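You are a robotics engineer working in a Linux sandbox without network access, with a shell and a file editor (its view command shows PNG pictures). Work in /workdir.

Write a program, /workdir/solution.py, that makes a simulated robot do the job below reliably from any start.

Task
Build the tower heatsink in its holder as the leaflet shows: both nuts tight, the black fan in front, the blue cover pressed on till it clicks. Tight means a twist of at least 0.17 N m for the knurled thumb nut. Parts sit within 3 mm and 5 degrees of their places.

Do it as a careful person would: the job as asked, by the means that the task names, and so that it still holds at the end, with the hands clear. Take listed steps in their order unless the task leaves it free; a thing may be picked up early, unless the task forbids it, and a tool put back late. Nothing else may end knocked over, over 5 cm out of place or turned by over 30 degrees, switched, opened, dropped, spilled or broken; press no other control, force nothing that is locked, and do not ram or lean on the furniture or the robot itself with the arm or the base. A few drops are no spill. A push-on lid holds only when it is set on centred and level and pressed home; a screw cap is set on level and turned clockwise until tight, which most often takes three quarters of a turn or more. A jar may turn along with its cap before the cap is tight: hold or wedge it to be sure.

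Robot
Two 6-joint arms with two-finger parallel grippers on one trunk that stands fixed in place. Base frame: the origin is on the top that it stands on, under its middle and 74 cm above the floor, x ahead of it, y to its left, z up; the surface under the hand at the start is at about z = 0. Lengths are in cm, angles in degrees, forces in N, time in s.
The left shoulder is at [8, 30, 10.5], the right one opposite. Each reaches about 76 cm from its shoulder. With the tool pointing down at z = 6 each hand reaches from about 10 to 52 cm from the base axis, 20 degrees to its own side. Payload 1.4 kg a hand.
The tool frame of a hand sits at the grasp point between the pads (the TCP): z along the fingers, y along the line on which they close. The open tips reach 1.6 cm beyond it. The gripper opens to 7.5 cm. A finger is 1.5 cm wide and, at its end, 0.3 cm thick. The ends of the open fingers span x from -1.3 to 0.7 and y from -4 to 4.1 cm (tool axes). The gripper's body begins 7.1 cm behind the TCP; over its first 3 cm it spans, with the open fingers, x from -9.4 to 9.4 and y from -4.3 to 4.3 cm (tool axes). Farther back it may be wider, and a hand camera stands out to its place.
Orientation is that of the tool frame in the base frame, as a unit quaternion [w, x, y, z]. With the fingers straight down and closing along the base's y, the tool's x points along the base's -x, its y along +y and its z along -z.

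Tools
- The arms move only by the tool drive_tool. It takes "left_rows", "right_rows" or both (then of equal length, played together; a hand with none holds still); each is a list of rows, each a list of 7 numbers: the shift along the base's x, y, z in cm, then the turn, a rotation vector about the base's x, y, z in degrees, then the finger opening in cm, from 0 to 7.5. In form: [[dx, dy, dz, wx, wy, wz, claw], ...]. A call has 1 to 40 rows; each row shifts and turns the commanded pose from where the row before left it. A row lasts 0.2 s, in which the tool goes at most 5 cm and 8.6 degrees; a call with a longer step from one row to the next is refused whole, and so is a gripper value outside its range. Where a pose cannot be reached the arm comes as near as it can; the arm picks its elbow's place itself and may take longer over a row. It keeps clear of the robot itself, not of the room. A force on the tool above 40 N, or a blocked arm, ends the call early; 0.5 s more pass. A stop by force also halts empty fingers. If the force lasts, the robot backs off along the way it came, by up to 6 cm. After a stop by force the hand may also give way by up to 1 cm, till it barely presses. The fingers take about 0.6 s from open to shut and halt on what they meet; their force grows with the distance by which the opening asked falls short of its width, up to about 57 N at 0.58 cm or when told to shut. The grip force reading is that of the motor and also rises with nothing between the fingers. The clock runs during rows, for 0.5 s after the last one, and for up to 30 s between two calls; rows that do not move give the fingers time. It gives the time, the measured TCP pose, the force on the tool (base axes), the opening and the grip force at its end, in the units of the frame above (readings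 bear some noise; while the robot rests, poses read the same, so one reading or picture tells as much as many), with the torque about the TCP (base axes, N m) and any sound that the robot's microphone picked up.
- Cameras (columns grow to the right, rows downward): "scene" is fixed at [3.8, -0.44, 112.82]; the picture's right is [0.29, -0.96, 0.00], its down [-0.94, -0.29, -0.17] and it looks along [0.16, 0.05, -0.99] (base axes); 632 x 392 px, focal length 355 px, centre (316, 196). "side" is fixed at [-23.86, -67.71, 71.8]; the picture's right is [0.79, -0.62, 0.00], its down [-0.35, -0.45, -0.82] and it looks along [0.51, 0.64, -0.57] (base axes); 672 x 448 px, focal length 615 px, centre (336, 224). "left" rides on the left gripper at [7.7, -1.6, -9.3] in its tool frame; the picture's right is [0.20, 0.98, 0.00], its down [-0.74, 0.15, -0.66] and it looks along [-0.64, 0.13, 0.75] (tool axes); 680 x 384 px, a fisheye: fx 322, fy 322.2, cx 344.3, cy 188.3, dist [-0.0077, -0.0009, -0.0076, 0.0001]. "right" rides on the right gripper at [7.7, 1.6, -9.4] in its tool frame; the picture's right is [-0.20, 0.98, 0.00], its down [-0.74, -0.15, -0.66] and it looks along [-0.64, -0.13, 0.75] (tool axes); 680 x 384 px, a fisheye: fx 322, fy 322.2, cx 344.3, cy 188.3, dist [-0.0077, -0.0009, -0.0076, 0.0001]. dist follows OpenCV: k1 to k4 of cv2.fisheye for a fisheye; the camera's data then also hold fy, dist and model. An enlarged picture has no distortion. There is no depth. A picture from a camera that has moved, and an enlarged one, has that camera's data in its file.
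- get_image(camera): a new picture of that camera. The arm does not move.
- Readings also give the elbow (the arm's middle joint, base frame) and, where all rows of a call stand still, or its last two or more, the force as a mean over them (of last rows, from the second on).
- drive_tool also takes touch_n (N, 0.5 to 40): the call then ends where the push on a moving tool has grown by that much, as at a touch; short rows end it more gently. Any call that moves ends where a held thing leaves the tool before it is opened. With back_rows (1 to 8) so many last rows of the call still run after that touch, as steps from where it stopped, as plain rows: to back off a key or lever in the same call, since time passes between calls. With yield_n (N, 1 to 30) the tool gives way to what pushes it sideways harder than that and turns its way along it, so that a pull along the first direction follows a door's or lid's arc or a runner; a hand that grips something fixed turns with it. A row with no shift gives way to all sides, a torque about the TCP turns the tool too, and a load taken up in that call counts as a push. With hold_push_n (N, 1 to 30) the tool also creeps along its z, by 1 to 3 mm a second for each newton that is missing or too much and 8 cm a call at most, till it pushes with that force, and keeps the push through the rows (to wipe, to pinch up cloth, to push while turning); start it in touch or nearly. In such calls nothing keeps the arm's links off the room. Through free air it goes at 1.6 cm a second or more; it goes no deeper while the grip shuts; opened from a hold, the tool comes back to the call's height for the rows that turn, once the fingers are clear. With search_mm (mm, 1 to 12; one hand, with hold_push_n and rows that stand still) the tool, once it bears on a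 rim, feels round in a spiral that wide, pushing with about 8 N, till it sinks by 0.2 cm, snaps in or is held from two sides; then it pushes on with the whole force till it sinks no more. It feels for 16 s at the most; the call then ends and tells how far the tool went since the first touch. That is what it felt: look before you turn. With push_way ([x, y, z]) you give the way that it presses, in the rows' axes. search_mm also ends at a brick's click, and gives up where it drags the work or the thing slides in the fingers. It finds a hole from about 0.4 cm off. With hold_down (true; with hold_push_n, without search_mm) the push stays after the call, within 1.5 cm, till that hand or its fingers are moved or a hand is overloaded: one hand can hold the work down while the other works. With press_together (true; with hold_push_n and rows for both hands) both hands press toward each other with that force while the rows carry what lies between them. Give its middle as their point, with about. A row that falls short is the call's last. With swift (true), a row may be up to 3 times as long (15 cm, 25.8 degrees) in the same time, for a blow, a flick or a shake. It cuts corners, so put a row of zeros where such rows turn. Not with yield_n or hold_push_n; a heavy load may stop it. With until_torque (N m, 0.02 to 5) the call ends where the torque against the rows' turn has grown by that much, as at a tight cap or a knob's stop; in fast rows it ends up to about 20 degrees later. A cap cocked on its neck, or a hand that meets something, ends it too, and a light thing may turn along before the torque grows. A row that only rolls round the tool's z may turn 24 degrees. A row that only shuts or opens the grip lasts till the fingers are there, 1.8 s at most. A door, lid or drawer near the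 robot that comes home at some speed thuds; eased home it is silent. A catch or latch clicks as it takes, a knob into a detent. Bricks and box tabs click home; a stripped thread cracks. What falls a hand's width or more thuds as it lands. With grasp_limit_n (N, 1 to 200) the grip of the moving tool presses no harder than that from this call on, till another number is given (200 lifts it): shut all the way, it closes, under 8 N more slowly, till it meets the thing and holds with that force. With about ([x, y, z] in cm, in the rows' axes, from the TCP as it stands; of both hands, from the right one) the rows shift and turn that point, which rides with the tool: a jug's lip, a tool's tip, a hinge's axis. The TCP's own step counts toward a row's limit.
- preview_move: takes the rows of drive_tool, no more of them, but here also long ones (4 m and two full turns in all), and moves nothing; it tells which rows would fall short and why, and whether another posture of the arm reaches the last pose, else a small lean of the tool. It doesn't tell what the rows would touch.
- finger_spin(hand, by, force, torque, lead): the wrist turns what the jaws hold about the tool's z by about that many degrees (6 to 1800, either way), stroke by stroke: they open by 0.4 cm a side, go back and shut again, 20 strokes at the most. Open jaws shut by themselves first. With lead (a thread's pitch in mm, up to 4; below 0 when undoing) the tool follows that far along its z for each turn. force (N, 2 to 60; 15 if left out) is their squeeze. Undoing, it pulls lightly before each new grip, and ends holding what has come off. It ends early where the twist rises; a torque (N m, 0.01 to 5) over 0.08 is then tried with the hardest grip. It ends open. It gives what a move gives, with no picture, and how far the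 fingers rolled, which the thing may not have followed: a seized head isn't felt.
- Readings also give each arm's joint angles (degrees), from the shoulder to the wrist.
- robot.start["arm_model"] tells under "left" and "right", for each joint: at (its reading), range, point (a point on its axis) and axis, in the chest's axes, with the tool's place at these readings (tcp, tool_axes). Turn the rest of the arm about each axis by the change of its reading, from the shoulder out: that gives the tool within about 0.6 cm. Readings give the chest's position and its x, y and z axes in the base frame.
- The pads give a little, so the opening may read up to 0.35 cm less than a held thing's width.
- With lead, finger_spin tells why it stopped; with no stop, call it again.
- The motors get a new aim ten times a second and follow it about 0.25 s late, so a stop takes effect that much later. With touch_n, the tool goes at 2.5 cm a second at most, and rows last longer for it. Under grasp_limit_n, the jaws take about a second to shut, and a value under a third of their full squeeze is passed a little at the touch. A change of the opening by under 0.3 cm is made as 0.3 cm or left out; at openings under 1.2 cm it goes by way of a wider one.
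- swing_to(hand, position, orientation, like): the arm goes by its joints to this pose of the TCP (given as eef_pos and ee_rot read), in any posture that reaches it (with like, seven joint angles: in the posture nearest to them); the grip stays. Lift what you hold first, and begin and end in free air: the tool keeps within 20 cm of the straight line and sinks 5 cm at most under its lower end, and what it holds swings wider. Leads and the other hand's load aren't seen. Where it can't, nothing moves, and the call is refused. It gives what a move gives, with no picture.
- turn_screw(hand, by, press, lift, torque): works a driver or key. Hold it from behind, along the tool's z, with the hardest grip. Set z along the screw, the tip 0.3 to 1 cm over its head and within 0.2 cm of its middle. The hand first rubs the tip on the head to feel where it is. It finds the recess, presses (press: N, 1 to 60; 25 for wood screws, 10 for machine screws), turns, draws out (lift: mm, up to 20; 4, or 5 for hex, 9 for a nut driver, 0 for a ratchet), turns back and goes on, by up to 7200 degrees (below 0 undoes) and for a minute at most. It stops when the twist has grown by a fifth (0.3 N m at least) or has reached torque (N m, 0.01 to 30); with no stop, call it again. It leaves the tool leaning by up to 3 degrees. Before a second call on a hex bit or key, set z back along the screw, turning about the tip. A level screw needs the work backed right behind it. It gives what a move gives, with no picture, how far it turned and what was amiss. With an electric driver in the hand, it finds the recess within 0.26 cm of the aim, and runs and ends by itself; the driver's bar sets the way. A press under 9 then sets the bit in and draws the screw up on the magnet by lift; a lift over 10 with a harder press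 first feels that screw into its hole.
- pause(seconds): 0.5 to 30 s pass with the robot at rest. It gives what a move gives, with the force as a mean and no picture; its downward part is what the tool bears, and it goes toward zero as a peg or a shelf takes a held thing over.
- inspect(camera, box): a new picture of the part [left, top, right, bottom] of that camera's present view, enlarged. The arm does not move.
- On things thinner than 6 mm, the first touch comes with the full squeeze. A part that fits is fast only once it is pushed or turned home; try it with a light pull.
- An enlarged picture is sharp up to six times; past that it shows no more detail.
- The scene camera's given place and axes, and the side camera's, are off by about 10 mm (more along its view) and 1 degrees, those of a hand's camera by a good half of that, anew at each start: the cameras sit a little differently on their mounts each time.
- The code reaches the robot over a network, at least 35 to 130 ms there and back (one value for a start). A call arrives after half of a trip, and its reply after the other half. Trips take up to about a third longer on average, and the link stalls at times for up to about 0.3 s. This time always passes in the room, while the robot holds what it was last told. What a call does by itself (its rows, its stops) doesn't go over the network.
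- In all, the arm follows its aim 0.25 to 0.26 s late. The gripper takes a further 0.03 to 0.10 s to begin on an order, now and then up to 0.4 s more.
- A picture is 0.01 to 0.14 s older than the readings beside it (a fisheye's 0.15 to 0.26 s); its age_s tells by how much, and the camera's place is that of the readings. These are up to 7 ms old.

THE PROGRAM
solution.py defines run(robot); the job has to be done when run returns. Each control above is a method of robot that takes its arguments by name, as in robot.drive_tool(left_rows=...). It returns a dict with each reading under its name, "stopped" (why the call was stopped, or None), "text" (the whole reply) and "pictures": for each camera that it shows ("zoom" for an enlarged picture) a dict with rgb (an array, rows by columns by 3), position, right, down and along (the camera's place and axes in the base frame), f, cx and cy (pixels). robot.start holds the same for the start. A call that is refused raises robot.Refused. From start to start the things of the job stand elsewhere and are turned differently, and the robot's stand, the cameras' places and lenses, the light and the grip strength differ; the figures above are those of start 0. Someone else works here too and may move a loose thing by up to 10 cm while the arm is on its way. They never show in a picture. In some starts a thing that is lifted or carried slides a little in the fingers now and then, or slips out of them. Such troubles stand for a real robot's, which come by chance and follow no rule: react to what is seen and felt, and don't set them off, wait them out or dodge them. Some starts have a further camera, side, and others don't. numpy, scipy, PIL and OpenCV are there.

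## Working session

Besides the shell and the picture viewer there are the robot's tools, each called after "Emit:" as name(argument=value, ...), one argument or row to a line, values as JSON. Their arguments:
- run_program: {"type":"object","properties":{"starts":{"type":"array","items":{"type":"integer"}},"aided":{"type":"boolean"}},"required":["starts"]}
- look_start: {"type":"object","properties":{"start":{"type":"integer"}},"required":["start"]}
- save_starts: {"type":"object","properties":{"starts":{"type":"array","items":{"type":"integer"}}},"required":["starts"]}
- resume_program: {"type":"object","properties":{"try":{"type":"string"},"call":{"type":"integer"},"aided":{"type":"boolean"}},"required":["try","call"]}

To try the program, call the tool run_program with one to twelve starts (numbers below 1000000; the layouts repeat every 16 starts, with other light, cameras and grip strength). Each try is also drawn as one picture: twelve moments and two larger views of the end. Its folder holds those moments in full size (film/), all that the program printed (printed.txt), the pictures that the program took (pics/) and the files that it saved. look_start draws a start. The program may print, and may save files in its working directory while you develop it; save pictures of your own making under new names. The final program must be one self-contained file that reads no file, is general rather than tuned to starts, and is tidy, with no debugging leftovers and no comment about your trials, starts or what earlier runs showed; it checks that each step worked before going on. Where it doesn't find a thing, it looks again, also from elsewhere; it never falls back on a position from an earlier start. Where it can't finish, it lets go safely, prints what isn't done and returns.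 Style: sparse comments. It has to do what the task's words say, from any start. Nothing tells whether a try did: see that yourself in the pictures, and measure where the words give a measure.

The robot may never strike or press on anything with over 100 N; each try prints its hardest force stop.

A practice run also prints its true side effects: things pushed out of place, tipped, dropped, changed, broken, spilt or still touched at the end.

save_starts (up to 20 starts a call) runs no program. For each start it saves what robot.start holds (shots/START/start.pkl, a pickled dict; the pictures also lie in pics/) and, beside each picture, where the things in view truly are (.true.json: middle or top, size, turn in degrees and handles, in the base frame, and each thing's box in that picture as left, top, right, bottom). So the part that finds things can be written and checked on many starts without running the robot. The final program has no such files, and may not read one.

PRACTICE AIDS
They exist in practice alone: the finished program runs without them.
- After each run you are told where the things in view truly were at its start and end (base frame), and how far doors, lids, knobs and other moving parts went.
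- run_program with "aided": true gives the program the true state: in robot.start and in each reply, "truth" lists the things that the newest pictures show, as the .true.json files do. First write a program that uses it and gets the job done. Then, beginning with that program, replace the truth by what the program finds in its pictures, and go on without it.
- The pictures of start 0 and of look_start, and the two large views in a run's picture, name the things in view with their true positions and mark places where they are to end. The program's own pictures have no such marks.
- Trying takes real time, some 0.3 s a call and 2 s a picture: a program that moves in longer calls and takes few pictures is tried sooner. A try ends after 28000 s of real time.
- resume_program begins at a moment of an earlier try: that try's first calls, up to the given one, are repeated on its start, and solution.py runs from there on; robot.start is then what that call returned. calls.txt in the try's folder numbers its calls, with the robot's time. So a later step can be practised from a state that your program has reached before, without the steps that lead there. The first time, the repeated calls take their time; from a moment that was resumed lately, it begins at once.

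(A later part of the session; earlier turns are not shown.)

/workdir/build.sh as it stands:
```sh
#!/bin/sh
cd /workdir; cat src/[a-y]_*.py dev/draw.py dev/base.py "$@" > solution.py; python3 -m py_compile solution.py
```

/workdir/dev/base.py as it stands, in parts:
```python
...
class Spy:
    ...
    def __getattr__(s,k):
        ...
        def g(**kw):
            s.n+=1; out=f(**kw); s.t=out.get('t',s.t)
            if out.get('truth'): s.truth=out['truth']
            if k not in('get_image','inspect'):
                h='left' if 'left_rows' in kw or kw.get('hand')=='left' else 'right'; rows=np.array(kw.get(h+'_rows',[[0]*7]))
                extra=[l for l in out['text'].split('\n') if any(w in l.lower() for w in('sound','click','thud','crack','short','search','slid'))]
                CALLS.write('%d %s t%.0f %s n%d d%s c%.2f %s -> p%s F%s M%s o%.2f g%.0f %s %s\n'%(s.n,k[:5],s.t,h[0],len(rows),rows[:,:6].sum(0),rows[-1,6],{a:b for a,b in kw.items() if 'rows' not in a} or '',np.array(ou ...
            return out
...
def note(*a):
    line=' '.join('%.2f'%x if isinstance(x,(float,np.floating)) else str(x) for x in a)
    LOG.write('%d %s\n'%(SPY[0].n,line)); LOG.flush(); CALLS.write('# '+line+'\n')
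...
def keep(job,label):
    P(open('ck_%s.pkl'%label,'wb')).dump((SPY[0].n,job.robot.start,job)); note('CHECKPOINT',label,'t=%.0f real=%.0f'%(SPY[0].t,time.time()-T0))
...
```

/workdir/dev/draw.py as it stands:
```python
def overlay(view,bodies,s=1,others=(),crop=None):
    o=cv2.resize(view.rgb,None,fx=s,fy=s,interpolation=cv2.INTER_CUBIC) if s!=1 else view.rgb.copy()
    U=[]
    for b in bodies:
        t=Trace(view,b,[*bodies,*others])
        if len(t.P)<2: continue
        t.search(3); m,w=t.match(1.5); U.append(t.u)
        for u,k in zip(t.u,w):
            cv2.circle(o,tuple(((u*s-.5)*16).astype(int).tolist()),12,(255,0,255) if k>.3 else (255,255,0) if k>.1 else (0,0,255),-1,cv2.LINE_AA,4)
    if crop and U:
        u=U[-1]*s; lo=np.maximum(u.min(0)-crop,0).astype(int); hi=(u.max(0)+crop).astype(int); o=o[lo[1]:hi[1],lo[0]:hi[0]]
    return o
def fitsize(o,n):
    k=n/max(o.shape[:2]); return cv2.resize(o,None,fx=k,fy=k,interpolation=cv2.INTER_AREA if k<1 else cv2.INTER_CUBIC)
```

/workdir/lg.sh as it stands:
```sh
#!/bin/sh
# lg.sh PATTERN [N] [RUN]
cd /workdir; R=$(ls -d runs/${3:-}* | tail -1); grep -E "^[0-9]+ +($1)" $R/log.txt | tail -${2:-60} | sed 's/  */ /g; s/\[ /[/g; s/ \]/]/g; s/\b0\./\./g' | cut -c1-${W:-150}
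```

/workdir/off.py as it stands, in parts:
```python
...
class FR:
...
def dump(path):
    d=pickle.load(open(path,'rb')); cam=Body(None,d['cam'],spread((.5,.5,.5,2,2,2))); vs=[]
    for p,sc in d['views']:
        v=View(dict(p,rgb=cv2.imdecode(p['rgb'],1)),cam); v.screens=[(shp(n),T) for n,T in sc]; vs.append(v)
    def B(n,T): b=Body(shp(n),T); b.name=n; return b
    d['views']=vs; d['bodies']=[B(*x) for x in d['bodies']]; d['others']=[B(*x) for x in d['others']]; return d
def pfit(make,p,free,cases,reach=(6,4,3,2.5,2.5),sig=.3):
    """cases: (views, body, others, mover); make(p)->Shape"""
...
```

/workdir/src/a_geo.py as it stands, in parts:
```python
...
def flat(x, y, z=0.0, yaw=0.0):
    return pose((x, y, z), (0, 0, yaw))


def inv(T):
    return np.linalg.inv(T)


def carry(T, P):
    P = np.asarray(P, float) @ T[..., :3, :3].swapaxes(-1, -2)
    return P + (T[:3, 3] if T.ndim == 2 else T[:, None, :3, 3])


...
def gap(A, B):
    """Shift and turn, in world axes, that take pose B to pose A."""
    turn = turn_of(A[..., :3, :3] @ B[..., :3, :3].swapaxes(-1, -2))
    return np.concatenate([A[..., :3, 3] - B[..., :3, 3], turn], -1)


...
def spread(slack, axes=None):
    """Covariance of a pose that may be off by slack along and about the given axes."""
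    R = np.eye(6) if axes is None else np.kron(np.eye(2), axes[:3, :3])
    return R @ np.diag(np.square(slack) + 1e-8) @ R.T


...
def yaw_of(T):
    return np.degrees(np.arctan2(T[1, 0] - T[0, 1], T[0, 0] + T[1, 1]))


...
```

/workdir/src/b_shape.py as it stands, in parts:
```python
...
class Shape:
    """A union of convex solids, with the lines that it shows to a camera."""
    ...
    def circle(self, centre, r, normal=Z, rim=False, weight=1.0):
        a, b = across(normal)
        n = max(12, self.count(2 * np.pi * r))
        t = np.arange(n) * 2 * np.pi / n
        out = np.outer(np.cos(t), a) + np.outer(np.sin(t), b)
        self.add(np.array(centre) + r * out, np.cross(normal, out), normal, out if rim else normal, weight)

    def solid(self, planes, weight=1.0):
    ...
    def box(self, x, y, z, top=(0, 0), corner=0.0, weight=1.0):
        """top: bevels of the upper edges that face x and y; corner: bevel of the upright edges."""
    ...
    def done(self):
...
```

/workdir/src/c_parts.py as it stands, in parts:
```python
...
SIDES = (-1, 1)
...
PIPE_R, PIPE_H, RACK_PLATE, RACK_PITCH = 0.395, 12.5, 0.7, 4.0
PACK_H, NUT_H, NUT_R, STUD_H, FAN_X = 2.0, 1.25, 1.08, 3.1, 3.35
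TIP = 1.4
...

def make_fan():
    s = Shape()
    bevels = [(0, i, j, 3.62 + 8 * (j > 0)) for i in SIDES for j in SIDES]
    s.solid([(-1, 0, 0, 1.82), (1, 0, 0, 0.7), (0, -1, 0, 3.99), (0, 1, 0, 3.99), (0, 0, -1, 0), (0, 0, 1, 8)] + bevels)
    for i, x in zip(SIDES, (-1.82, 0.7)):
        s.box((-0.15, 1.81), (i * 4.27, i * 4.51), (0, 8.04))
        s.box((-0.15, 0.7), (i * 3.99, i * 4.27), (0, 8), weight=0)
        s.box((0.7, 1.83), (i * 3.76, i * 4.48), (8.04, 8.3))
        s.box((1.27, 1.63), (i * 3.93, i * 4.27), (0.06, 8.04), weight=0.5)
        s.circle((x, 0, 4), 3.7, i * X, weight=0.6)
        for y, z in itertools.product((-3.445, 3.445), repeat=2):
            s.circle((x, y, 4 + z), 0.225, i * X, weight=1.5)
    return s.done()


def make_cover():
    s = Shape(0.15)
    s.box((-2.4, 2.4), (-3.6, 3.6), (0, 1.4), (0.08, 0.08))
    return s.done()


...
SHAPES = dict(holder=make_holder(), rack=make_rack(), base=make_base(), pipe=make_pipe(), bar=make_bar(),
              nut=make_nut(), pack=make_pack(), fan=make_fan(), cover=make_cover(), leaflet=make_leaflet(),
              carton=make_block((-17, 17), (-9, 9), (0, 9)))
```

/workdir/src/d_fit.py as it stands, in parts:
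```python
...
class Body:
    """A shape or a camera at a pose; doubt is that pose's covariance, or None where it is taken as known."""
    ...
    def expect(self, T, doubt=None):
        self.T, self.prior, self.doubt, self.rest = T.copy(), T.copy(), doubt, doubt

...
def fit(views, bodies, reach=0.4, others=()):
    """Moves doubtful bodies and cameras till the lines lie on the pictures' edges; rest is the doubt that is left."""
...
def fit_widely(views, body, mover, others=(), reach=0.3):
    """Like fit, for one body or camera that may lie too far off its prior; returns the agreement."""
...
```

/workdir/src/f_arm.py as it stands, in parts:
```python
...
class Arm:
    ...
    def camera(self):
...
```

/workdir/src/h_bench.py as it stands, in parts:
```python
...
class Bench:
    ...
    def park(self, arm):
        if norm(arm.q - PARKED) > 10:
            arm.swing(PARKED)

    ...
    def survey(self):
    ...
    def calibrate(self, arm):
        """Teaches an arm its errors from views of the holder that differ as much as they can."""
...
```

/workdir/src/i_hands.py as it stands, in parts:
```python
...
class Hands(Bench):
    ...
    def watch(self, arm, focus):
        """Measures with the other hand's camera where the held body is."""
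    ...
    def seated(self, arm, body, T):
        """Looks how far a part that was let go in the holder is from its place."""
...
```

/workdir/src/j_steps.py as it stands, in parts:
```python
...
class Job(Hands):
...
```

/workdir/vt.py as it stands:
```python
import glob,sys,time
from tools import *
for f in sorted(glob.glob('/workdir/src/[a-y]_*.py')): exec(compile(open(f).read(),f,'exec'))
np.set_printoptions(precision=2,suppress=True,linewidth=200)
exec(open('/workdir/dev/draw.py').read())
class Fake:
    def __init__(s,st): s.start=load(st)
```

View /workdir/v/a.png

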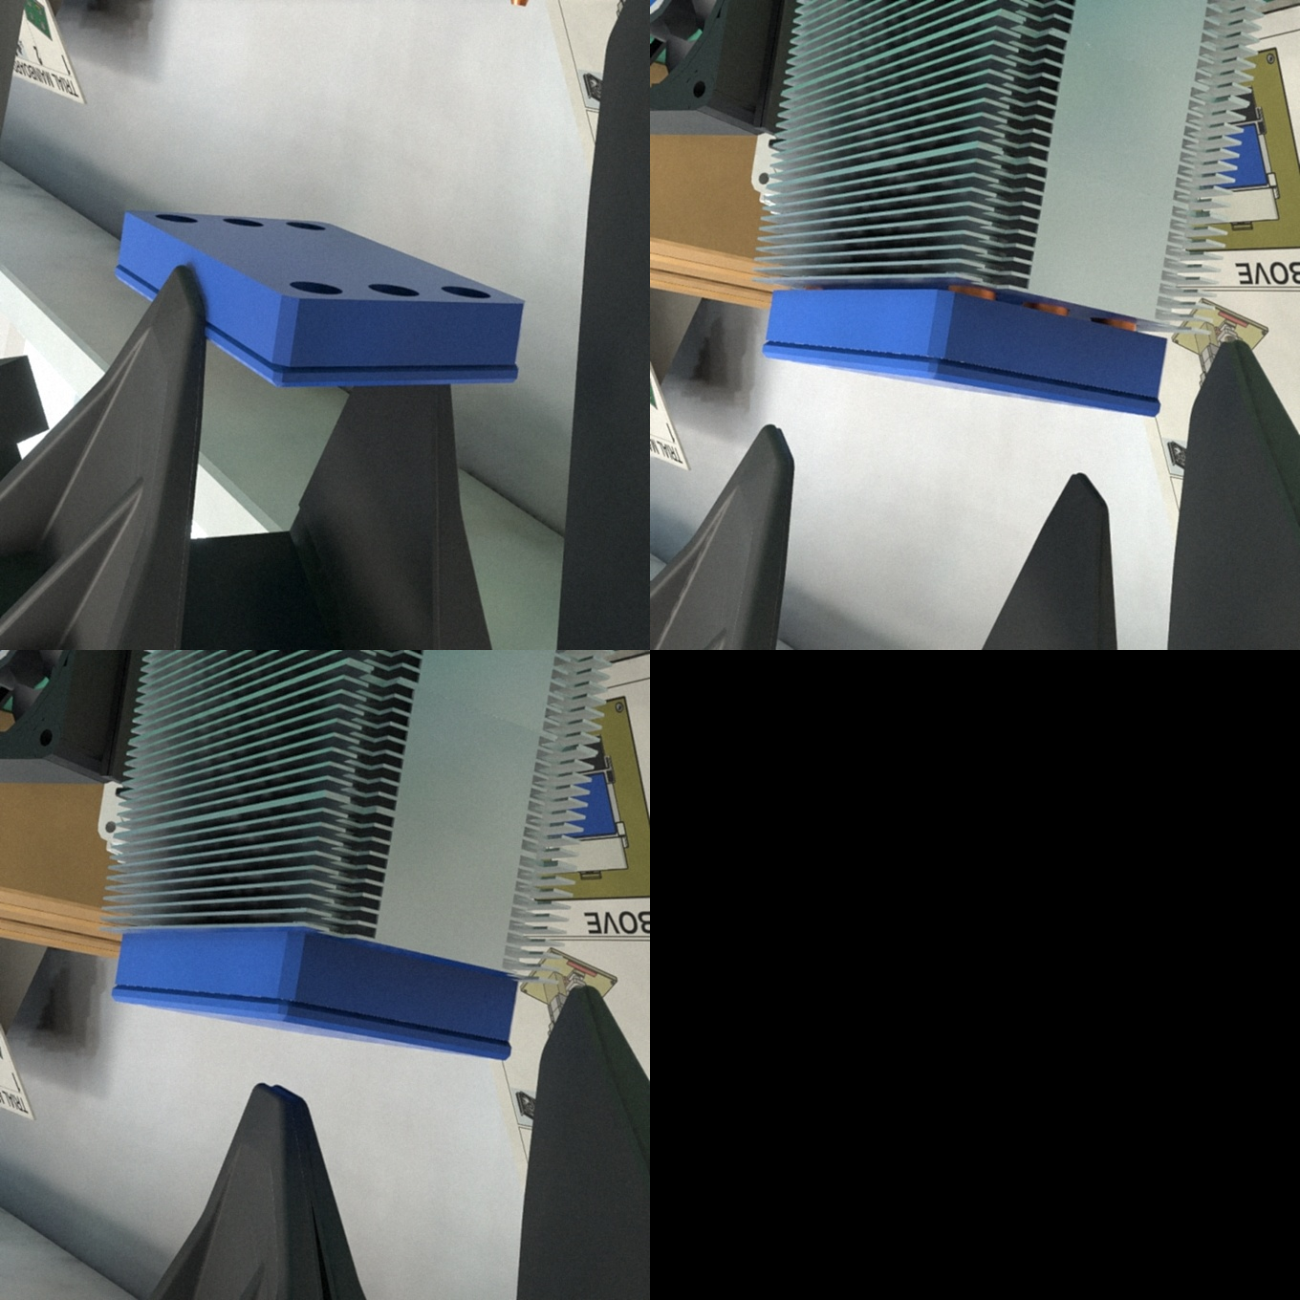

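```bash
cd /workdir && cat > d8.py <<'E'
exec(open('off.py').read())
import glob
for f in sorted(glob.glob('runs/034*/dbg/*watch.pkl'))[:7]+sorted(glob.glob('runs/033*/dbg/*watch.pkl'))[:2]:
    d=dump(f); vs=d['views']; cam=vs[0].camera; cam.doubt=None; B=d['bodies']; H=B[0].T
    fan=B[-1]; pack=[b for b in B if b.name=='pack'][-1]; ray=cam.T[:3,2]
    tr=[t for t in d['truth'] if 'fan' in t['name'] and t['centre'][2]>10][0]
    c=carry(inv(H)@fan.T,(0,0,4.15))
    out=[f[5:8]+f[-15:-10],'err',c-(np.array(tr['centre'])-[37,-10.5,0])]
    for label,views in (('zoom',vs[1:]),('wide',vs[:1])):
        for b in (fan,pack):
            T=b.T.copy(); b.expect(T,spread((.5,.5,.5,1,1,1))); fit(views,[b],.1,B); out+=[label,b.name,'%.2f'%(gap(b.T,T)[:3]@ray)]; b.expect(T)
    print(*out, vs[1].f[0], vs[0].f)
E
python3 d8.py
```

```text
034/0520 err [ 0.17 -0.11 -0.07] zoom fan 0.01 zoom pack -0.05 wide fan 0.04 wide pack -0.00 1219.6 [322.  322.2]
034/0530 err [ 0.08 -0.09 -0.04] zoom fan -0.01 zoom pack -0.11 wide fan 0.06 wide pack 0.05 1210.8 [322.  322.2]
034/0551 err [ 0.14 -0.1  -0.11] zoom fan 0.01 zoom pack -0.09 wide fan -0.09 wide pack -0.02 1287.7 [322.  322.2]
034/0572 err [ 0.05 -0.17 -0.05] zoom fan 0.00 zoom pack 0.04 wide fan 0.10 wide pack 0.06 1138.4 [322.  322.2]
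034/0580 err [ 0.03 -0.18 -0.07] zoom fan -0.00 zoom pack -0.02 wide fan 0.09 wide pack -0.02 1138.4 [322.  322.2]
034/0590 err [ 0.07 -0.17 -0.13] zoom fan -0.00 zoom pack 0.02 wide fan 0.07 wide pack 0.02 1132.5 [322.  322.2]
034/0600 err [ 0.01 -0.13 -0.12] zoom fan -0.00 zoom pack -0.05 wide fan 0.08 wide pack -0.00 1138.4 [322.  322.2]
033/0520 err [ 0.09 -0.01 -0.02] zoom fan 0.00 zoom pack -0.05 wide fan -0.02 wide pack 0.06 1211.8 [322.  322.2]
033/0533 err [ 0.18 -0.13 -0.03] zoom fan -0.01 zoom pack -0.04 wide fan 0.07 wide pack 0.02 1205.1 [322.  322.2]
```

```bash
cd /workdir && cat > d8.py <<'E'
exec(open('off.py').read())
import glob,copy
def scaled(s,k):
    s=copy.deepcopy(s); s.lines[:,:3]*=k; s.planes[:,3]*=k; return s
F={k:scaled(SHAPES['fan'],k) for k in (1,.994)}
E={}
for f in sorted(glob.glob('runs/034*/dbg/*watch.pkl'))+sorted(glob.glob('runs/033*/dbg/*watch.pkl'))[:8]+sorted(glob.glob('runs/032*/dbg/*watch.pkl'))[:4]:
    d=dump(f); vs=d['views']; cam=vs[0].camera; B=d['bodies']; H=B[0].T
    fan=B[-1]; tr=[t for t in d['truth'] if 'fan' in t['name'] and t['centre'][2]>10][0]
    cam.doubt=None
    T=fan.T.copy(); side=np.sign((inv(H)@T)[0,3])
    for k,S in F.items():
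        fan.shape=S; fan.expect(T,spread((.25,.25,.25,1,1,1))); fit(vs,[fan],.15,B)
        c=carry(inv(H)@fan.T,(0.045,0,4.15*k)); E.setdefault((side,k),[]).append(c-(np.array(tr['centre'])-[37,-10.5,0]))
    pk=[t for t in d['truth'] if 'pack' in t['name'] and t['centre'][2]>11][0]
    E.setdefault('pack',[]).append(carry(inv(H)@[b for b in B if b.name=='pack'][-1].T,(0,0,1))-(np.array(pk['centre'])-[37,-10.5,0]))
for k,v in E.items(): print(k,len(v),np.mean(v,0),np.std(v,0))
E
python3 d8.py
```

```text
(np.float64(1.0), 1) 15 [ 0.09 -0.08 -0.07] [0.03 0.04 0.03]
(np.float64(1.0), 0.994) 15 [-0.02  0.01 -0.05] [0.03 0.04 0.04]
pack 20 [-0.06  0.02 -0.01] [0.03 0.02 0.02]
(np.float64(-1.0), 1) 5 [ 0.09 -0.16 -0.09] [0.02 0.03 0.03]
(np.float64(-1.0), 0.994) 5 [-0.   -0.06 -0.06] [0.02 0.03 0.03]
```

```bash
cd /workdir && python3 - <<'E'
s=open('src/c_parts.py').read()
a=s.index('def make_fan():'); b=s.index('def make_cover():')
s=s[:a]+'''def make_fan():
    s = Shape()
    bevels = [(0, i, j, 3.6 + 7.96 * (j > 0)) for i in SIDES for j in SIDES]
    faces = [(-1, 0, 0, 1.81), (1, 0, 0, 0.7), (0, -1, 0, 3.96), (0, 1, 0, 3.96), (0, 0, -1, 0), (0, 0, 1, 7.96)]
    s.solid(faces + bevels)
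    for i, x in zip(SIDES, (-1.81, 0.7)):
        s.box((-0.15, 1.8), (i * 4.24, i * 4.48), (0, 8))
        s.box((-0.15, 0.7), (i * 3.96, i * 4.24), (0, 7.96), weight=0)
        s.box((0.7, 1.82), (i * 3.74, i * 4.45), (8, 8.25))
        s.box((1.26, 1.62), (i * 3.9, i * 4.24), (0.06, 8), weight=0.5)
        s.circle((x, 0, 3.98), 3.675, i * X, weight=0.6)
        for y, z in itertools.product((-3.42, 3.42), repeat=2):
            s.circle((x, y, 3.98 + z), 0.225, i * X, weight=1.5)
    return s.done()


'''+s[b:]
s=s.replace("1.08, 3.1, 3.35","1.08, 3.1, 3.34")
open('src/c_parts.py','w').write(s)
E
sed -i "s/any(w in l.lower() for w in('sound','click','thud','crack','short','search','slid'))/any(w in l.lower() for w in('heard','short','search','slid'))/" dev/base.py
cat > dev/t2.py <<'E'
def run(robot):
    SPY[0]=robot=Spy(robot); note('BEGIN',time.strftime('%X')); j=Job(robot); j.survey()
    note([(b.name,b.T[:2,3],round(yaw_of(b.T))) for b in j.things+j.built])
    for a in j.arms:
        j.calibrate(a); note(a.errors[:15])
        if a is j.left: j.park(a)
    keep(j,'cal'); note('END',time.strftime('%X'))
E
./build.sh dev/t2.py
```

```text
(no output)
```

Emit:
run_program(
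  starts=[8,9,10,14],
)

```text
start 8: the program ran to its end; ended at 77 s after 42 calls; force stops 0; side effects: none; picture: runs/036_start8/film.png
truly, at the start (base frame, cm): copper base block middle [24.1, 18.0, 1.6], turned -114.0 degrees; looped heat pipe middle [40.6, 18.5, 7.0], turned -90.0 degrees; looped heat pipe middle [44.4, 18.5, 7.0], turned -90.0 degrees; looped heat pipe middle [48.4, 18.5, 7.0], turned -90.0 degrees; clamp bar middle [46.6, 28.1, 0.9], turned -85.0 degrees; fin pack middle [22.0, -28.4, 1.0], turned 88.0 degrees; fin pack middle [19.3, -12.2, 1.0], turned -75.0 degrees; fin pack middle [35.7, -25.9, 1.0], turned 80.0 degrees; fin pack middle [34.5, -38.5, 1.0], turned -155.0 degrees; slide-on fan middle [43.7, -26.7, 4.2], turned -76.0 degrees; slide-on fan middle [50.7, -39.4, 4.2], turned -101.0 degrees; knurled thumb nut middle [25.3, 1.3, 0.7], turned -65.0 degrees; knurled thumb nut middle [41.1, -0.3, 0.7], turned -12.0 degrees; top cover middle [41.5, 6.7, 0.7], turned -140.0 degrees; carton middle [48.0, 43.5, 4.5], turned 0.0 degrees; tower heatsink leaflet middle [61.8, -9.8, 13.3], turned -91.0 degrees
truly, at the end (base frame, cm): copper base block middle [24.1, 18.0, 1.6], turned -114.0 degrees; looped heat pipe middle [40.6, 18.5, 7.0], turned -90.0 degrees; looped heat pipe middle [44.4, 18.5, 7.0], turned -90.0 degrees; looped heat pipe middle [48.4, 18.5, 7.0], turned -90.0 degrees; clamp bar middle [46.6, 28.1, 0.9], turned -85.0 degrees; fin pack middle [22.0, -28.4, 1.0], turned 88.0 degrees; fin pack middle [19.3, -12.2, 1.0], turned -75.0 degrees; fin pack middle [35.7, -25.9, 1.0], turned 80.0 degrees; fin pack middle [34.5, -38.5, 1.0], turned -155.0 degrees; slide-on fan middle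 [43.7, -26.7, 4.2], turned -76.0 degrees; slide-on fan middle [50.7, -39.4, 4.2], turned -101.0 degrees; knurled thumb nut middle [25.3, 1.3, 0.7], turned -65.0 degrees; knurled thumb nut middle [41.1, -0.3, 0.7], turned -12.0 degrees; top cover middle [41.5, 6.7, 0.7], turned -140.0 degrees; tower heatsink leaflet middle [61.8, -9.8, 13.3], turned -91.0 degrees; carton middle [48.0, 43.5, 4.5], turned 0.0 degrees

start 9: the program ran to its end; ended at 84 s after 42 calls; force stops 0; side effects: none; picture: runs/036_start9/film.png
truly, at the start (base frame, cm): copper base block middle [27.1, 18.7, 1.6], turned 75.0 degrees; looped heat pipe middle [40.6, 18.5, 7.0], turned -90.0 degrees; looped heat pipe middle [44.4, 18.5, 7.0], turned -90.0 degrees; looped heat pipe middle [48.4, 18.5, 7.0], turned -90.0 degrees; clamp bar middle [15.1, -8.2, 0.9], turned 147.0 degrees; fin pack middle [19.9, -20.7, 1.0], turned -85.0 degrees; fin pack middle [21.7, -37.4, 1.0], turned -6.0 degrees; fin pack middle [30.2, -25.3, 1.0], turned 20.0 degrees; fin pack middle [33.2, -35.9, 1.0], turned -107.0 degrees; slide-on fan middle [48.4, -18.9, 4.2], turned -104.0 degrees; slide-on fan middle [44.7, -31.8, 4.2], turned -33.0 degrees; knurled thumb nut middle [25.5, 1.0, 0.7], turned 124.0 degrees; knurled thumb nut middle [32.6, 1.4, 0.7], turned -85.0 degrees; top cover middle [46.5, 3.9, 0.7], turned -63.0 degrees; carton middle [48.0, 43.5, 4.5], turned 0.0 degrees; carton middle [48.0, -59.5, 4.5], turned 0.0 degrees
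truly, at the end (base frame, cm): copper base block middle [27.1, 18.7, 1.6], turned 75.0 degrees; looped heat pipe middle [40.6, 18.5, 7.0], turned -90.0 degrees; looped heat pipe middle [44.4, 18.5, 7.0], turned -90.0 degrees; looped heat pipe middle [48.4, 18.5, 7.0], turned -90.0 degrees; clamp bar middle [15.1, -8.2, 0.9], turned 147.0 degrees; fin pack middle [19.9, -20.7, 1.0], turned -85.0 degrees; fin pack middle [21.7, -37.4, 1.0], turned -6.0 degrees; fin pack middle [30.2, -25.3, 1.0], turned 20.0 degrees; fin pack middle [33.2, -35.9, 1.0], turned -107.0 degrees; slide-on fan middle [48.4, -18.9, 4.2], turned -104.0 degrees; slide-on fan middle [44.7, -31.8, 4.2], turned -33.0 degrees; knurled thumb nut middle [25.5, 1.0, 0.7], turned 124.0 degrees; knurled thumb nut middle [32.6, 1.4, 0.7], turned -85.0 degrees; top cover middle [46.5, 3.9, 0.7], turned -63.0 degrees; tower heatsink leaflet middle [62.9, -5.5, 13.3], turned -91.0 degrees; carton middle [48.0, 43.5, 4.5], turned 0.0 degrees

start 10: the program ran to its end; ended at 82 s after 42 calls; force stops 0; side effects: none; picture: runs/036_start10/film.png
truly, at the start (base frame, cm): copper base block middle [22.4, -11.0, 1.6], turned -38.0 degrees; looped heat pipe middle [40.6, 18.5, 7.0], turned -90.0 degrees; looped heat pipe middle [44.4, 18.5, 7.0], turned -90.0 degrees; looped heat pipe middle [48.4, 18.5, 7.0], turned -90.0 degrees; clamp bar middle [13.3, 0.4, 0.9], turned -178.0 degrees; fin pack middle [20.4, -24.6, 1.0], turned 170.0 degrees; fin pack middle [23.8, -35.3, 1.0], turned -1.0 degrees; fin pack middle [55.1, -37.8, 1.0], turned 106.0 degrees; fin pack middle [36.2, -43.7, 1.0], turned -71.0 degrees; slide-on fan middle [42.8, -25.7, 4.2], turned 176.0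 degrees; slide-on fan middle [46.6, -37.7, 4.2], turned -108.0 degrees; knurled thumb nut middle [20.4, -0.1, 0.7], turned -86.0 degrees; knurled thumb nut middle [40.6, 2.3, 0.7], turned 70.0 degrees; top cover middle [48.3, -1.9, 0.7], turned -78.0 degrees; carton middle [48.0, 43.5, 4.5], turned 0.0 degrees; tower heatsink leaflet middle [62.6, -9.0, 13.3], turned -90.0 degrees
truly, at the end (base frame, cm): copper base block middle [22.4, -11.0, 1.6], turned -38.0 degrees; looped heat pipe middle [40.6, 18.5, 7.0], turned -90.0 degrees; looped heat pipe middle [44.4, 18.5, 7.0], turned -90.0 degrees; looped heat pipe middle [48.4, 18.5, 7.0], turned -90.0 degrees; clamp bar middle [13.3, 0.4, 0.9], turned -178.0 degrees; fin pack middle [20.4, -24.6, 1.0], turned 170.0 degrees; fin pack middle [23.8, -35.3, 1.0], turned -1.0 degrees; fin pack middle [55.1, -37.8, 1.0], turned 106.0 degrees; fin pack middle [36.2, -43.7, 1.0], turned -71.0 degrees; slide-on fan middle [42.8, -25.7, 4.2], turned 176.0 degrees; slide-on fan middle [46.6, -37.7, 4.2], turned -108.0 degrees; knurled thumb nut middle [20.4, -0.1, 0.7], turned -86.0 degrees; knurled thumb nut middle [40.6, 2.3, 0.7], turned 70.0 degrees; top cover middle [48.3, -1.9, 0.7], turned -78.0 degrees; tower heatsink leaflet middle [62.6, -9.0, 13.3], turned -90.0 degrees; carton middle [48.0, 43.5, 4.5], turned 0.0 degrees

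start 14: the program ran to its end; ended at 88 s after 42 calls; force stops 0; side effects: none; picture: runs/036_start14/film.png
truly, at the start (base frame, cm): copper base block middle [10.6, 10.9, 1.6], turned 82.0 degrees; looped heat pipe middle [35.6, 23.5, 7.0], turned -90.0 degrees; looped heat pipe middle [39.4, 23.5, 7.0], turned -90.0 degrees; looped heat pipe middle [43.4, 23.5, 7.0], turned -90.0 degrees; clamp bar middle [22.7, 29.9, 0.9], turned 95.0 degrees; fin pack middle [12.2, -2.3, 1.0], turned 16.0 degrees; fin pack middle [26.5, -38.0, 1.0], turned -55.0 degrees; fin pack middle [23.2, -22.2, 1.0], turned 150.0 degrees; fin pack middle [48.1, -31.7, 1.0], turned -26.0 degrees; slide-on fan middle [33.9, -23.3, 4.2], turned -112.0 degrees; slide-on fan middle [35.9, -35.9, 4.2], turned -81.0 degrees; knurled thumb nut middle [32.3, 13.4, 0.7], turned -128.0 degrees; knurled thumb nut middle [19.9, 11.1, 0.7], turned -101.0 degrees; top cover middle [39.6, 11.5, 0.7], turned -100.0 degrees; carton middle [43.0, 48.5, 4.5], turned 0.0 degrees; carton middle [43.0, -54.5, 4.5], turned 0.0 degrees
truly, at the end (base frame, cm): copper base block middle [10.6, 10.9, 1.6], turned 82.0 degrees; looped heat pipe middle [35.6, 23.5, 7.0], turned -90.0 degrees; looped heat pipe middle [39.4, 23.5, 7.0], turned -90.0 degrees; looped heat pipe middle [43.4, 23.5, 7.0], turned -90.0 degrees; clamp bar middle [22.7, 29.9, 0.9], turned 95.0 degrees; fin pack middle [12.2, -2.3, 1.0], turned 16.0 degrees; fin pack middle [26.5, -38.0, 1.0], turned -55.0 degrees; fin pack middle [23.2, -22.2, 1.0], turned 150.0 degrees; fin pack middle [48.1, -31.7, 1.0], turned -26.0 degrees; slide-on fan middle [33.9, -23.3, 4.2], turned -112.0 degrees; slide-on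 fan middle [35.9, -35.9, 4.2], turned -81.0 degrees; knurled thumb nut middle [32.3, 13.4, 0.7], turned -128.0 degrees; knurled thumb nut middle [19.9, 11.1, 0.7], turned -101.0 degrees; top cover middle [39.6, 11.5, 0.7], turned -100.0 degrees; tower heatsink leaflet middle [56.1, -1.6, 13.3], turned -93.0 degrees; carton middle [43.0, 48.5, 4.5], turned 0.0 degrees
```

```bash
cd /workdir; for r in $(ls -d runs/* | tail -4); do echo $r; grep -E "BEGIN|END|CHECK" $r/log.txt; grep " fix " $r/log.txt | awk '{printf "%s ",$5}'; echo; done
```

```text
runs/036_start10
0 BEGIN 08:25:24
42 CHECKPOINT cal t=82 real=89
42 END 08:26:53
0.53 0.57 0.64 0.65 0.56 0.61 0.68 0.62 0.62 0.65 
runs/036_start14
0 BEGIN 08:25:24
42 CHECKPOINT cal t=88 real=91
42 END 08:26:55
0.57 0.58 0.56 0.63 0.55 0.56 0.61 0.57 0.58 0.64 
runs/036_start8
0 BEGIN 08:25:24
42 CHECKPOINT cal t=77 real=77
42 END 08:26:41
0.55 0.62 0.58 0.56 0.55 0.63 0.68 0.59 0.63 0.68 
runs/036_start9
0 BEGIN 08:25:24
42 CHECKPOINT cal t=84 real=89
42 END 08:26:53
0.49 0.54 0.50 0.55 0.55 0.57 0.60 0.57 0.55 0.63 
```

```bash
cd /workdir && W=120 ./lg.sh "spans|tighten|CHECKPOINT (nut|snug)" 60 025; W=110 ./lg.sh "stroke" 200 025 | sed -n '1,3p;30,40p'; grep -E "until_torque" runs/025*/moves.txt | grep stopped | cut -c1-330 | sed 's/  */ /g'; grep -h -i "slipped\|left the\|SLID" runs/0[12]*/log.txt runs/03*/log.txt| cut -c1-100 | sort | uniq -c | sort -rn | head
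```

```text
      1 96 SLID
      1 89 SLID
      1 631 the cover slipped out of the fingers
      1 545 SLID
      1 513 SLID
      1 511 the white fan slipped out of the fingers
      1 389 the pack slipped out of the fingers
      1 118 SLID
```

```bash
cd /workdir && grep -l tighten runs/*/log.txt; R=$(grep -l tighten runs/*/log.txt | tail -1 | cut -c6-8); W=120 ./lg.sh "spans|tighten|CHECKPOINT (nut|snug)" 44 $R; W=110 ./lg.sh "stroke" 200 $R | sed -n '1,3p;30,36p'; grep -E "until_torque" runs/$R*/moves.txt | grep stopped | sed 's/  */ /g' | cut -c1-300 ; grep -l "slipped" runs/*/log.txt; for f in $(grep -l "slipped" runs/03*/log.txt); do d=$(dirname $f); echo $d; grep -B4 -A3 "slipped" $d/moves.txt | sed 's/  */ /g; s/\[ /[/g; s/ \]/]/g; s/\b0\./\./g' | cut -c1-260; done
```

```text
runs/021_start3/log.txt
runs/024_start3/log.txt
210 spans [116. 168.] [122. 168.] [126. 166.]
234 CHECKPOINT nut-4 t=406 real=362
283 CHECKPOINT snug-4 t=655 real=680
285 tighten 165.00 166.53 [.02 -.12 .24] 2.06 TRUE [-4.2 .1 3.7] yaw -62.0 tilt 0 |
286 tighten 162.00 163.86 [-.03 .04 .25] 2.06 TRUE [-4.2 .1 3.7] yaw -63.0 tilt 0 |
287 tighten 159.00 160.99 [.03 .09 .23] 2.08 TRUE [-4.2 .1 3.7] yaw -63.0 tilt 0 |
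288 tighten 156.00 157.39 [.01 -.03 .15] 2.06 TRUE [-4.2 .1 3.7] yaw -63.0 tilt 0 |
289 tighten 153.00 154.43 [-.07 -.06 .08] 2.06 TRUE [-4.2 .1 3.7] yaw -63.0 tilt 0 |
290 tighten 150.00 151.40 [-.06 .01 .09] 2.03 TRUE [-4.2 .1 3.7] yaw -63.0 tilt 0 |
291 tighten 147.00 147.75 [-.07 .03 .04] 2.02 TRUE [-4.2 .1 3.7] yaw -63.0 tilt 0 |
292 tighten 144.00 144.94 [-.08 . -.02] 1.98 TRUE [-4.2 .1 3.7] yaw -63.0 tilt 0 |
293 tighten 141.00 141.95 [-.02 -.06 .05] 1.95 TRUE [-4.2 .1 3.7] yaw -63.0 tilt 0 |
294 tighten 138.00 139.74 [-.06 .14 .09] 1.94 TRUE [-4.2 .1 3.7] yaw -63.0 tilt 0 |
295 tighten 135.00 137.09 [-.02 . .28] 1.94 TRUE [-4.2 .1 3.7] yaw -64.0 tilt 0 |
296 tighten 132.00 134.15 [-.04 -.05 .3] 1.94 TRUE [-4.2 .1 3.7] yaw -67.0 tilt 0 |
297 tighten 129.00 131.29 [-.02 . .32] 1.94 TRUE [-4.2 .1 3.7] yaw -70.0 tilt 0 |
302 CHECKPOINT nut1 t=680 real=718
302 spans [-22. 22.] [-30. 28.] [-34. 18.]
323 CHECKPOINT nut+4 t=719 real=753
371 CHECKPOINT snug+4 t=970 real=1082
373 tighten 15.00 16.21 [. .01 .07] 1.94 TRUE [4.2 -.1 3.7] yaw 82.0 tilt 0 | 
374 tighten 12.00 14.13 [.04 .03 .23] 1.94 TRUE [4.2 -.1 3.7] yaw 81.0 tilt 0 | 
375 tighten 9.00 11.57 [.02 .07 .33] 1.94 TRUE [4.2 -.1 3.7] yaw 79.0 tilt 0 | 
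380 CHECKPOINT nut2 t=982 real=1099
236 stroke 46.00 122.97 [-.1 -.01 .02] [-1.31 -2.03 -.18] 1.94 TRUE [-4.2 .1 4.1] yaw -125.0 tilt 0 
237 stroke 92.00 122.67 [-.06 -.03 .05] [-.62 -2.15 .] 1.94 TRUE [-4.2 .1 4.1] yaw -170.0 tilt 0 
238 stroke 138.00 122.98 [-.08 . .04] [-.93 -1.99 -.07] 1.94 TRUE [-4.2 .1 4.1] yaw 146.0 tilt 0 |
265 stroke 1380.00 122.35 [-.09 .04 .03] [-.86 -2.38 .09] 1.94 TRUE [-4.2 .1 3.8] yaw 11.0 tilt 0 | 
266 stroke 1426.00 122.19 [-.11 . .02] [-1.78 -1.62 -.01] 1.94 TRUE [-4.2 .1 3.8] yaw -35.0 tilt 0 |
267 stroke 1472.00 122.30 [-.06 -.04 .05] [-1.31 -2.31 .06] 1.94 TRUE [-4.2 .1 3.8] yaw -80.0 tilt 0 |
268 stroke 1518.00 122.18 [-.07 -.01 .07] [-1.27 -2.15 -.21] 1.94 TRUE [-4.2 .1 3.8] yaw -125.0 tilt 0 
269 stroke 1564.00 122.55 [.03 .11 .04] [-1.21 -1.7 .85] 1.94 TRUE [-4.2 .1 3.8] yaw -170.0 tilt 0 
270 stroke 1610.00 122.42 [-.01 .11 -.01] [-1.01 -1.98 .05] 1.94 TRUE [-4.2 .1 3.8] yaw 145.0 tilt 0 |
271 stroke 1656.00 122.49 [-.07 .03 .04] [-1.33 -1.78 -.05] 1.94 TRUE [-4.2 .1 3.8] yaw 100.0 tilt 0 |
283 drive t655 r n19 d[ 0. -0. -0. -0. 0. -0.] c0.00 {'until_torque': 0.3} -> p[32.64 -9.73 5.22] F[-0.2 2.9 1.9] M[ 0.07 0.04 -0.03] o1.94 g53 stopped in row 15 (right hand): the torque grew by the amount asked; the commanded pose is now the measured one 
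371 drive t970 r n19 d[-0. -0. -0. -0. -0. 0.] c0.00 {'until_torque': 0.3} -> p[ 41.33 -10.63 4.89] F[-3.2 -0.8 -0.1] M[-0.02 0. -0.05] o1.94 g53 stopped in row 18 (right hand): the torque grew by the amount asked; the commanded pose is now the measured one 
runs/024_start3/log.txt
runs/030_start3/log.txt
runs/034_start3/log.txt
runs/030_start3
# grasp miss [.02 .18 .07 .38 -.26 .06]
510 drive t1234 r n2 d[. . . . . .] c0.00 -> p[14.53 -3.33 6.93] F[1.61 1. 1.16] M[-.02 .03 -.02] o2.43 g53 
# width 2.43 2.51
511 drive t1236 r n9 d[.01 -.05 5.01 -. . .] c0.00 -> p[14.54 -3.32 11.89] F[.27 .28 -.81] M[.01 -.04 .02] o0.00 g37 stopped in row 9 (right hand): the held thing left the tool; the commanded pose is now the measured one 
# the white fan slipped out of the fingers
512 drive t1238 r n2 d[. . . . . .] c7.50 -> p[14.56 -3.3 11.85] F[.1 .06 .4] M[-.01 -.01 .02] o7.49 g0 
# study white fan 1.60 .69 [-.35 .2 -. . . .48] .56 [-1.32 .75 -. -. -. .71]
514 drive t1239 r n2 d[. . . . . .] c4.40 -> p[14.55 -3.31 11.85] F[.11 -.01 .04] M[-.03 .04 .] o4.38 g0 
runs/034_start3
# grip cover .69 [.1 .02 .05 .12 .01 -.15] .75 [.06 .05 .1 .45 -1.27 .13]
629 drive t1482 l n40 d[-15.02 2.5 9.09 31.91 -39.32 -190.15] c0.00 -> p[30.5 4.78 15.43] F[.3 -1.5 -.7] M[-.02 .01 .02] o4.74 g53 
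630 drive t1485 l n11 d[-8.18 -4.5 -11.22 18.53 7.81 -27.97] c0.00 -> p[22.33 .41 4.51] F[.1 .08 .26] M[-.02 -.01 .] o4.74 g53 
631 drive t1487 l n14 d[-.03 -.01 -3.5 . -. -.] c0.00 {'touch_n': 8} -> p[22.44 1.2 3.43] F[-.6 -.2 .9] M[.05 .03 .] o0.00 g36 stopped in row 7 (left hand): the held thing left the tool; the commanded pose is now the measured one 
# the cover slipped out of the fingers
632 drive t1489 l n2 d[. . . . . .] c7.50 -> p[22.46 1.22 3.42] F[-.34 .05 .55] M[.03 -.02 -.02] o7.49 g0 
# study cover 1.60 .73 [.47 -1.52 -. -. -. -.17]
634 drive t1499 l n36 d[-16.43 52.28 14.69 -51.33 -32.39 233.56] c7.50 -> p[5.9 53.25 17.9] F[-.14 -.77 -.21] M[. .02 .] o7.49 g0 
```

```bash
cd /workdir && W=150 ./lg.sh "seated" 20 024;  W=150 ./lg.sh "seated" 20 025; cat > d8.py <<'E'
exec(open('off.py').read())
import glob
def mk(p):
    s = Shape(0.15)
    s.box((-p['x'], p['x']), (-p['y'], p['y']), (0, p['z1']), corner=p['c'])
    s.box((-p['X'], p['X']), (-p['Y'], p['Y']), (p['z2'], 1.4), (p['b'], p['b']), corner=p['C'])
    s.box((-2.2,2.2),(-3.4,3.4),(1,1.3),weight=0)
    return s.done()
p=dict(x=2.38,y=3.58,z1=1.1,c=.2,X=2.4,Y=3.6,z2=1.2,b=.07,C=.15)
cases=[]
H=dump(glob.glob('runs/035*/dbg/*seated.pkl')[0])['bodies'][0].T
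for f,z in [(glob.glob('runs/035*/dbg/*'+n+'.pkl')[0],z) for n,z in (('rest',13.0),('end',12.8))]:
    d=dump(f); b=Body(mk(p),H@flat(0,0,z),spread((.3,.3,.3,2,2,2))); d['views'][0].camera.doubt=None; fit_widely(d['views'],b,b); cases.append((d['views'],b,[],b))
for f in ['runs/035*/dbg/*seated.pkl','runs/034*/dbg/0670_seated.pkl','runs/034*/dbg/0649_grip.pkl']:
    d=dump(glob.glob(f)[0]); b=Body(mk(p),[b for b in d['bodies'] if b.name=='cover'][-1].T,spread((.3,.3,.3,2,2,2))); d['views'][0].camera.doubt=None; cases.append((d['views'][1:],b,[],b))
p=pfit(mk,p,list(p),cases,reach=(8,6,4,3,2.5,2.5),sig=.05)
for c in cases: print(gap(c[1].T,H))
ims=[overlay(c[0][-1],[c[1]]) for c in cases]
cv2.imwrite('v/a.png',cv2.resize(np.vstack([np.hstack(ims[:2]),np.hstack(ims[2:4])])[...,::-1],None,fx=.8,fy=.8,interpolation=cv2.INTER_AREA))
E
python3 d8.py | grep -v count
```

```text
71 seated base .56 [. .05 .02 .72 -.17 -.01] TRUE [. . 2.4] yaw 90.0 tilt 0 | mine [-. .03 2.37] 90.0 .7
107 seated pipe .76 [.01 .03 .04 -.07 -.24 .44] TRUE [1.5 . 7.6] yaw -90.0 tilt 1 | mine [1.48 .04 7.6] -89.6 .3
134 seated pipe .69 [.01 . .03 -.07 -.11 -.16] TRUE [. . 7.6] yaw -90.0 tilt 0 | mine [-. .01 7.59] 89.8 .1
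161 seated pipe .67 [.02 -.04 .03 -.03 -.69 -.72] TRUE [-1.6 . 7.6] yaw -90.0 tilt 1 | mine [-1.55 -.04 7.6] 89.3 .7
210 seated bar .55 [.01 -.03 .01 -.04 .23 .17] TRUE [. . 3.1] yaw 90.0 tilt 0 | mine [.02 -.03 3.11] -89.8 .2
302 seated nut .50 [.03 .1 -.1 .08 -.36 .] TRUE [-4.2 .1 3.7] yaw -70.0 tilt 0 | mine [-4.17 .1 3.52] -90.0 .4
380 seated nut .47 [-.06 -.08 .07 .1 1. -.] TRUE [4.2 -.1 3.7] yaw 79.0 tilt 0 | mine [4.15 -.08 3.7] 90.0 1.0
414 seated pack .64 [.02 -. -.03 .08 -.08 .15] TRUE [. . 5.8] yaw 90.0 tilt 0 | mine [.02 -.01 5.77] -89.8 .1
437 seated pack .65 [.05 -.05 -.03 .14 -.09 -.02] TRUE [.1 . 7.8] yaw -90.0 tilt 0 | mine [.05 -.05 7.77] 90.0 .2
462 seated pack .68 [-. -.04 -.05 .09 -.08 .17] TRUE [. . 9.8] yaw 90.0 tilt 0 | mine [-. -.04 9.75] -89.8 .1
486 seated pack .74 [-.01 . -.05 .09 -.01 -.04] TRUE [. . 11.8] yaw 90.0 tilt 0 | mine [-.01 -. 11.75] 90.0 .1
agree [0.82 0.64 0.69 0.77 0.73]
{'x': '2.396+-0.017', 'y': '3.593+-0.026', 'z1': '1.079+-0.007', 'c': '0.225+-0.035', 'X': '2.386+-0.015', 'Y': '3.583+-0.026', 'z2': '1.165+-0.008', 'b': '0.028+-0.032', 'C': '0.150+-0.050'}
[ 0.1  -0.1  12.91 -0.1  -0.12 -0.96]
[-0.16  0.27 12.83 -0.03 -0.08  1.6 ]
[-0.    0.08 12.83  0.58 -0.2   0.21]
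[ 0.02  0.13 12.8   0.87 -0.14 -0.06]
[ 0.15  0.03 14.13 -0.18 -0.33  0.22]
```

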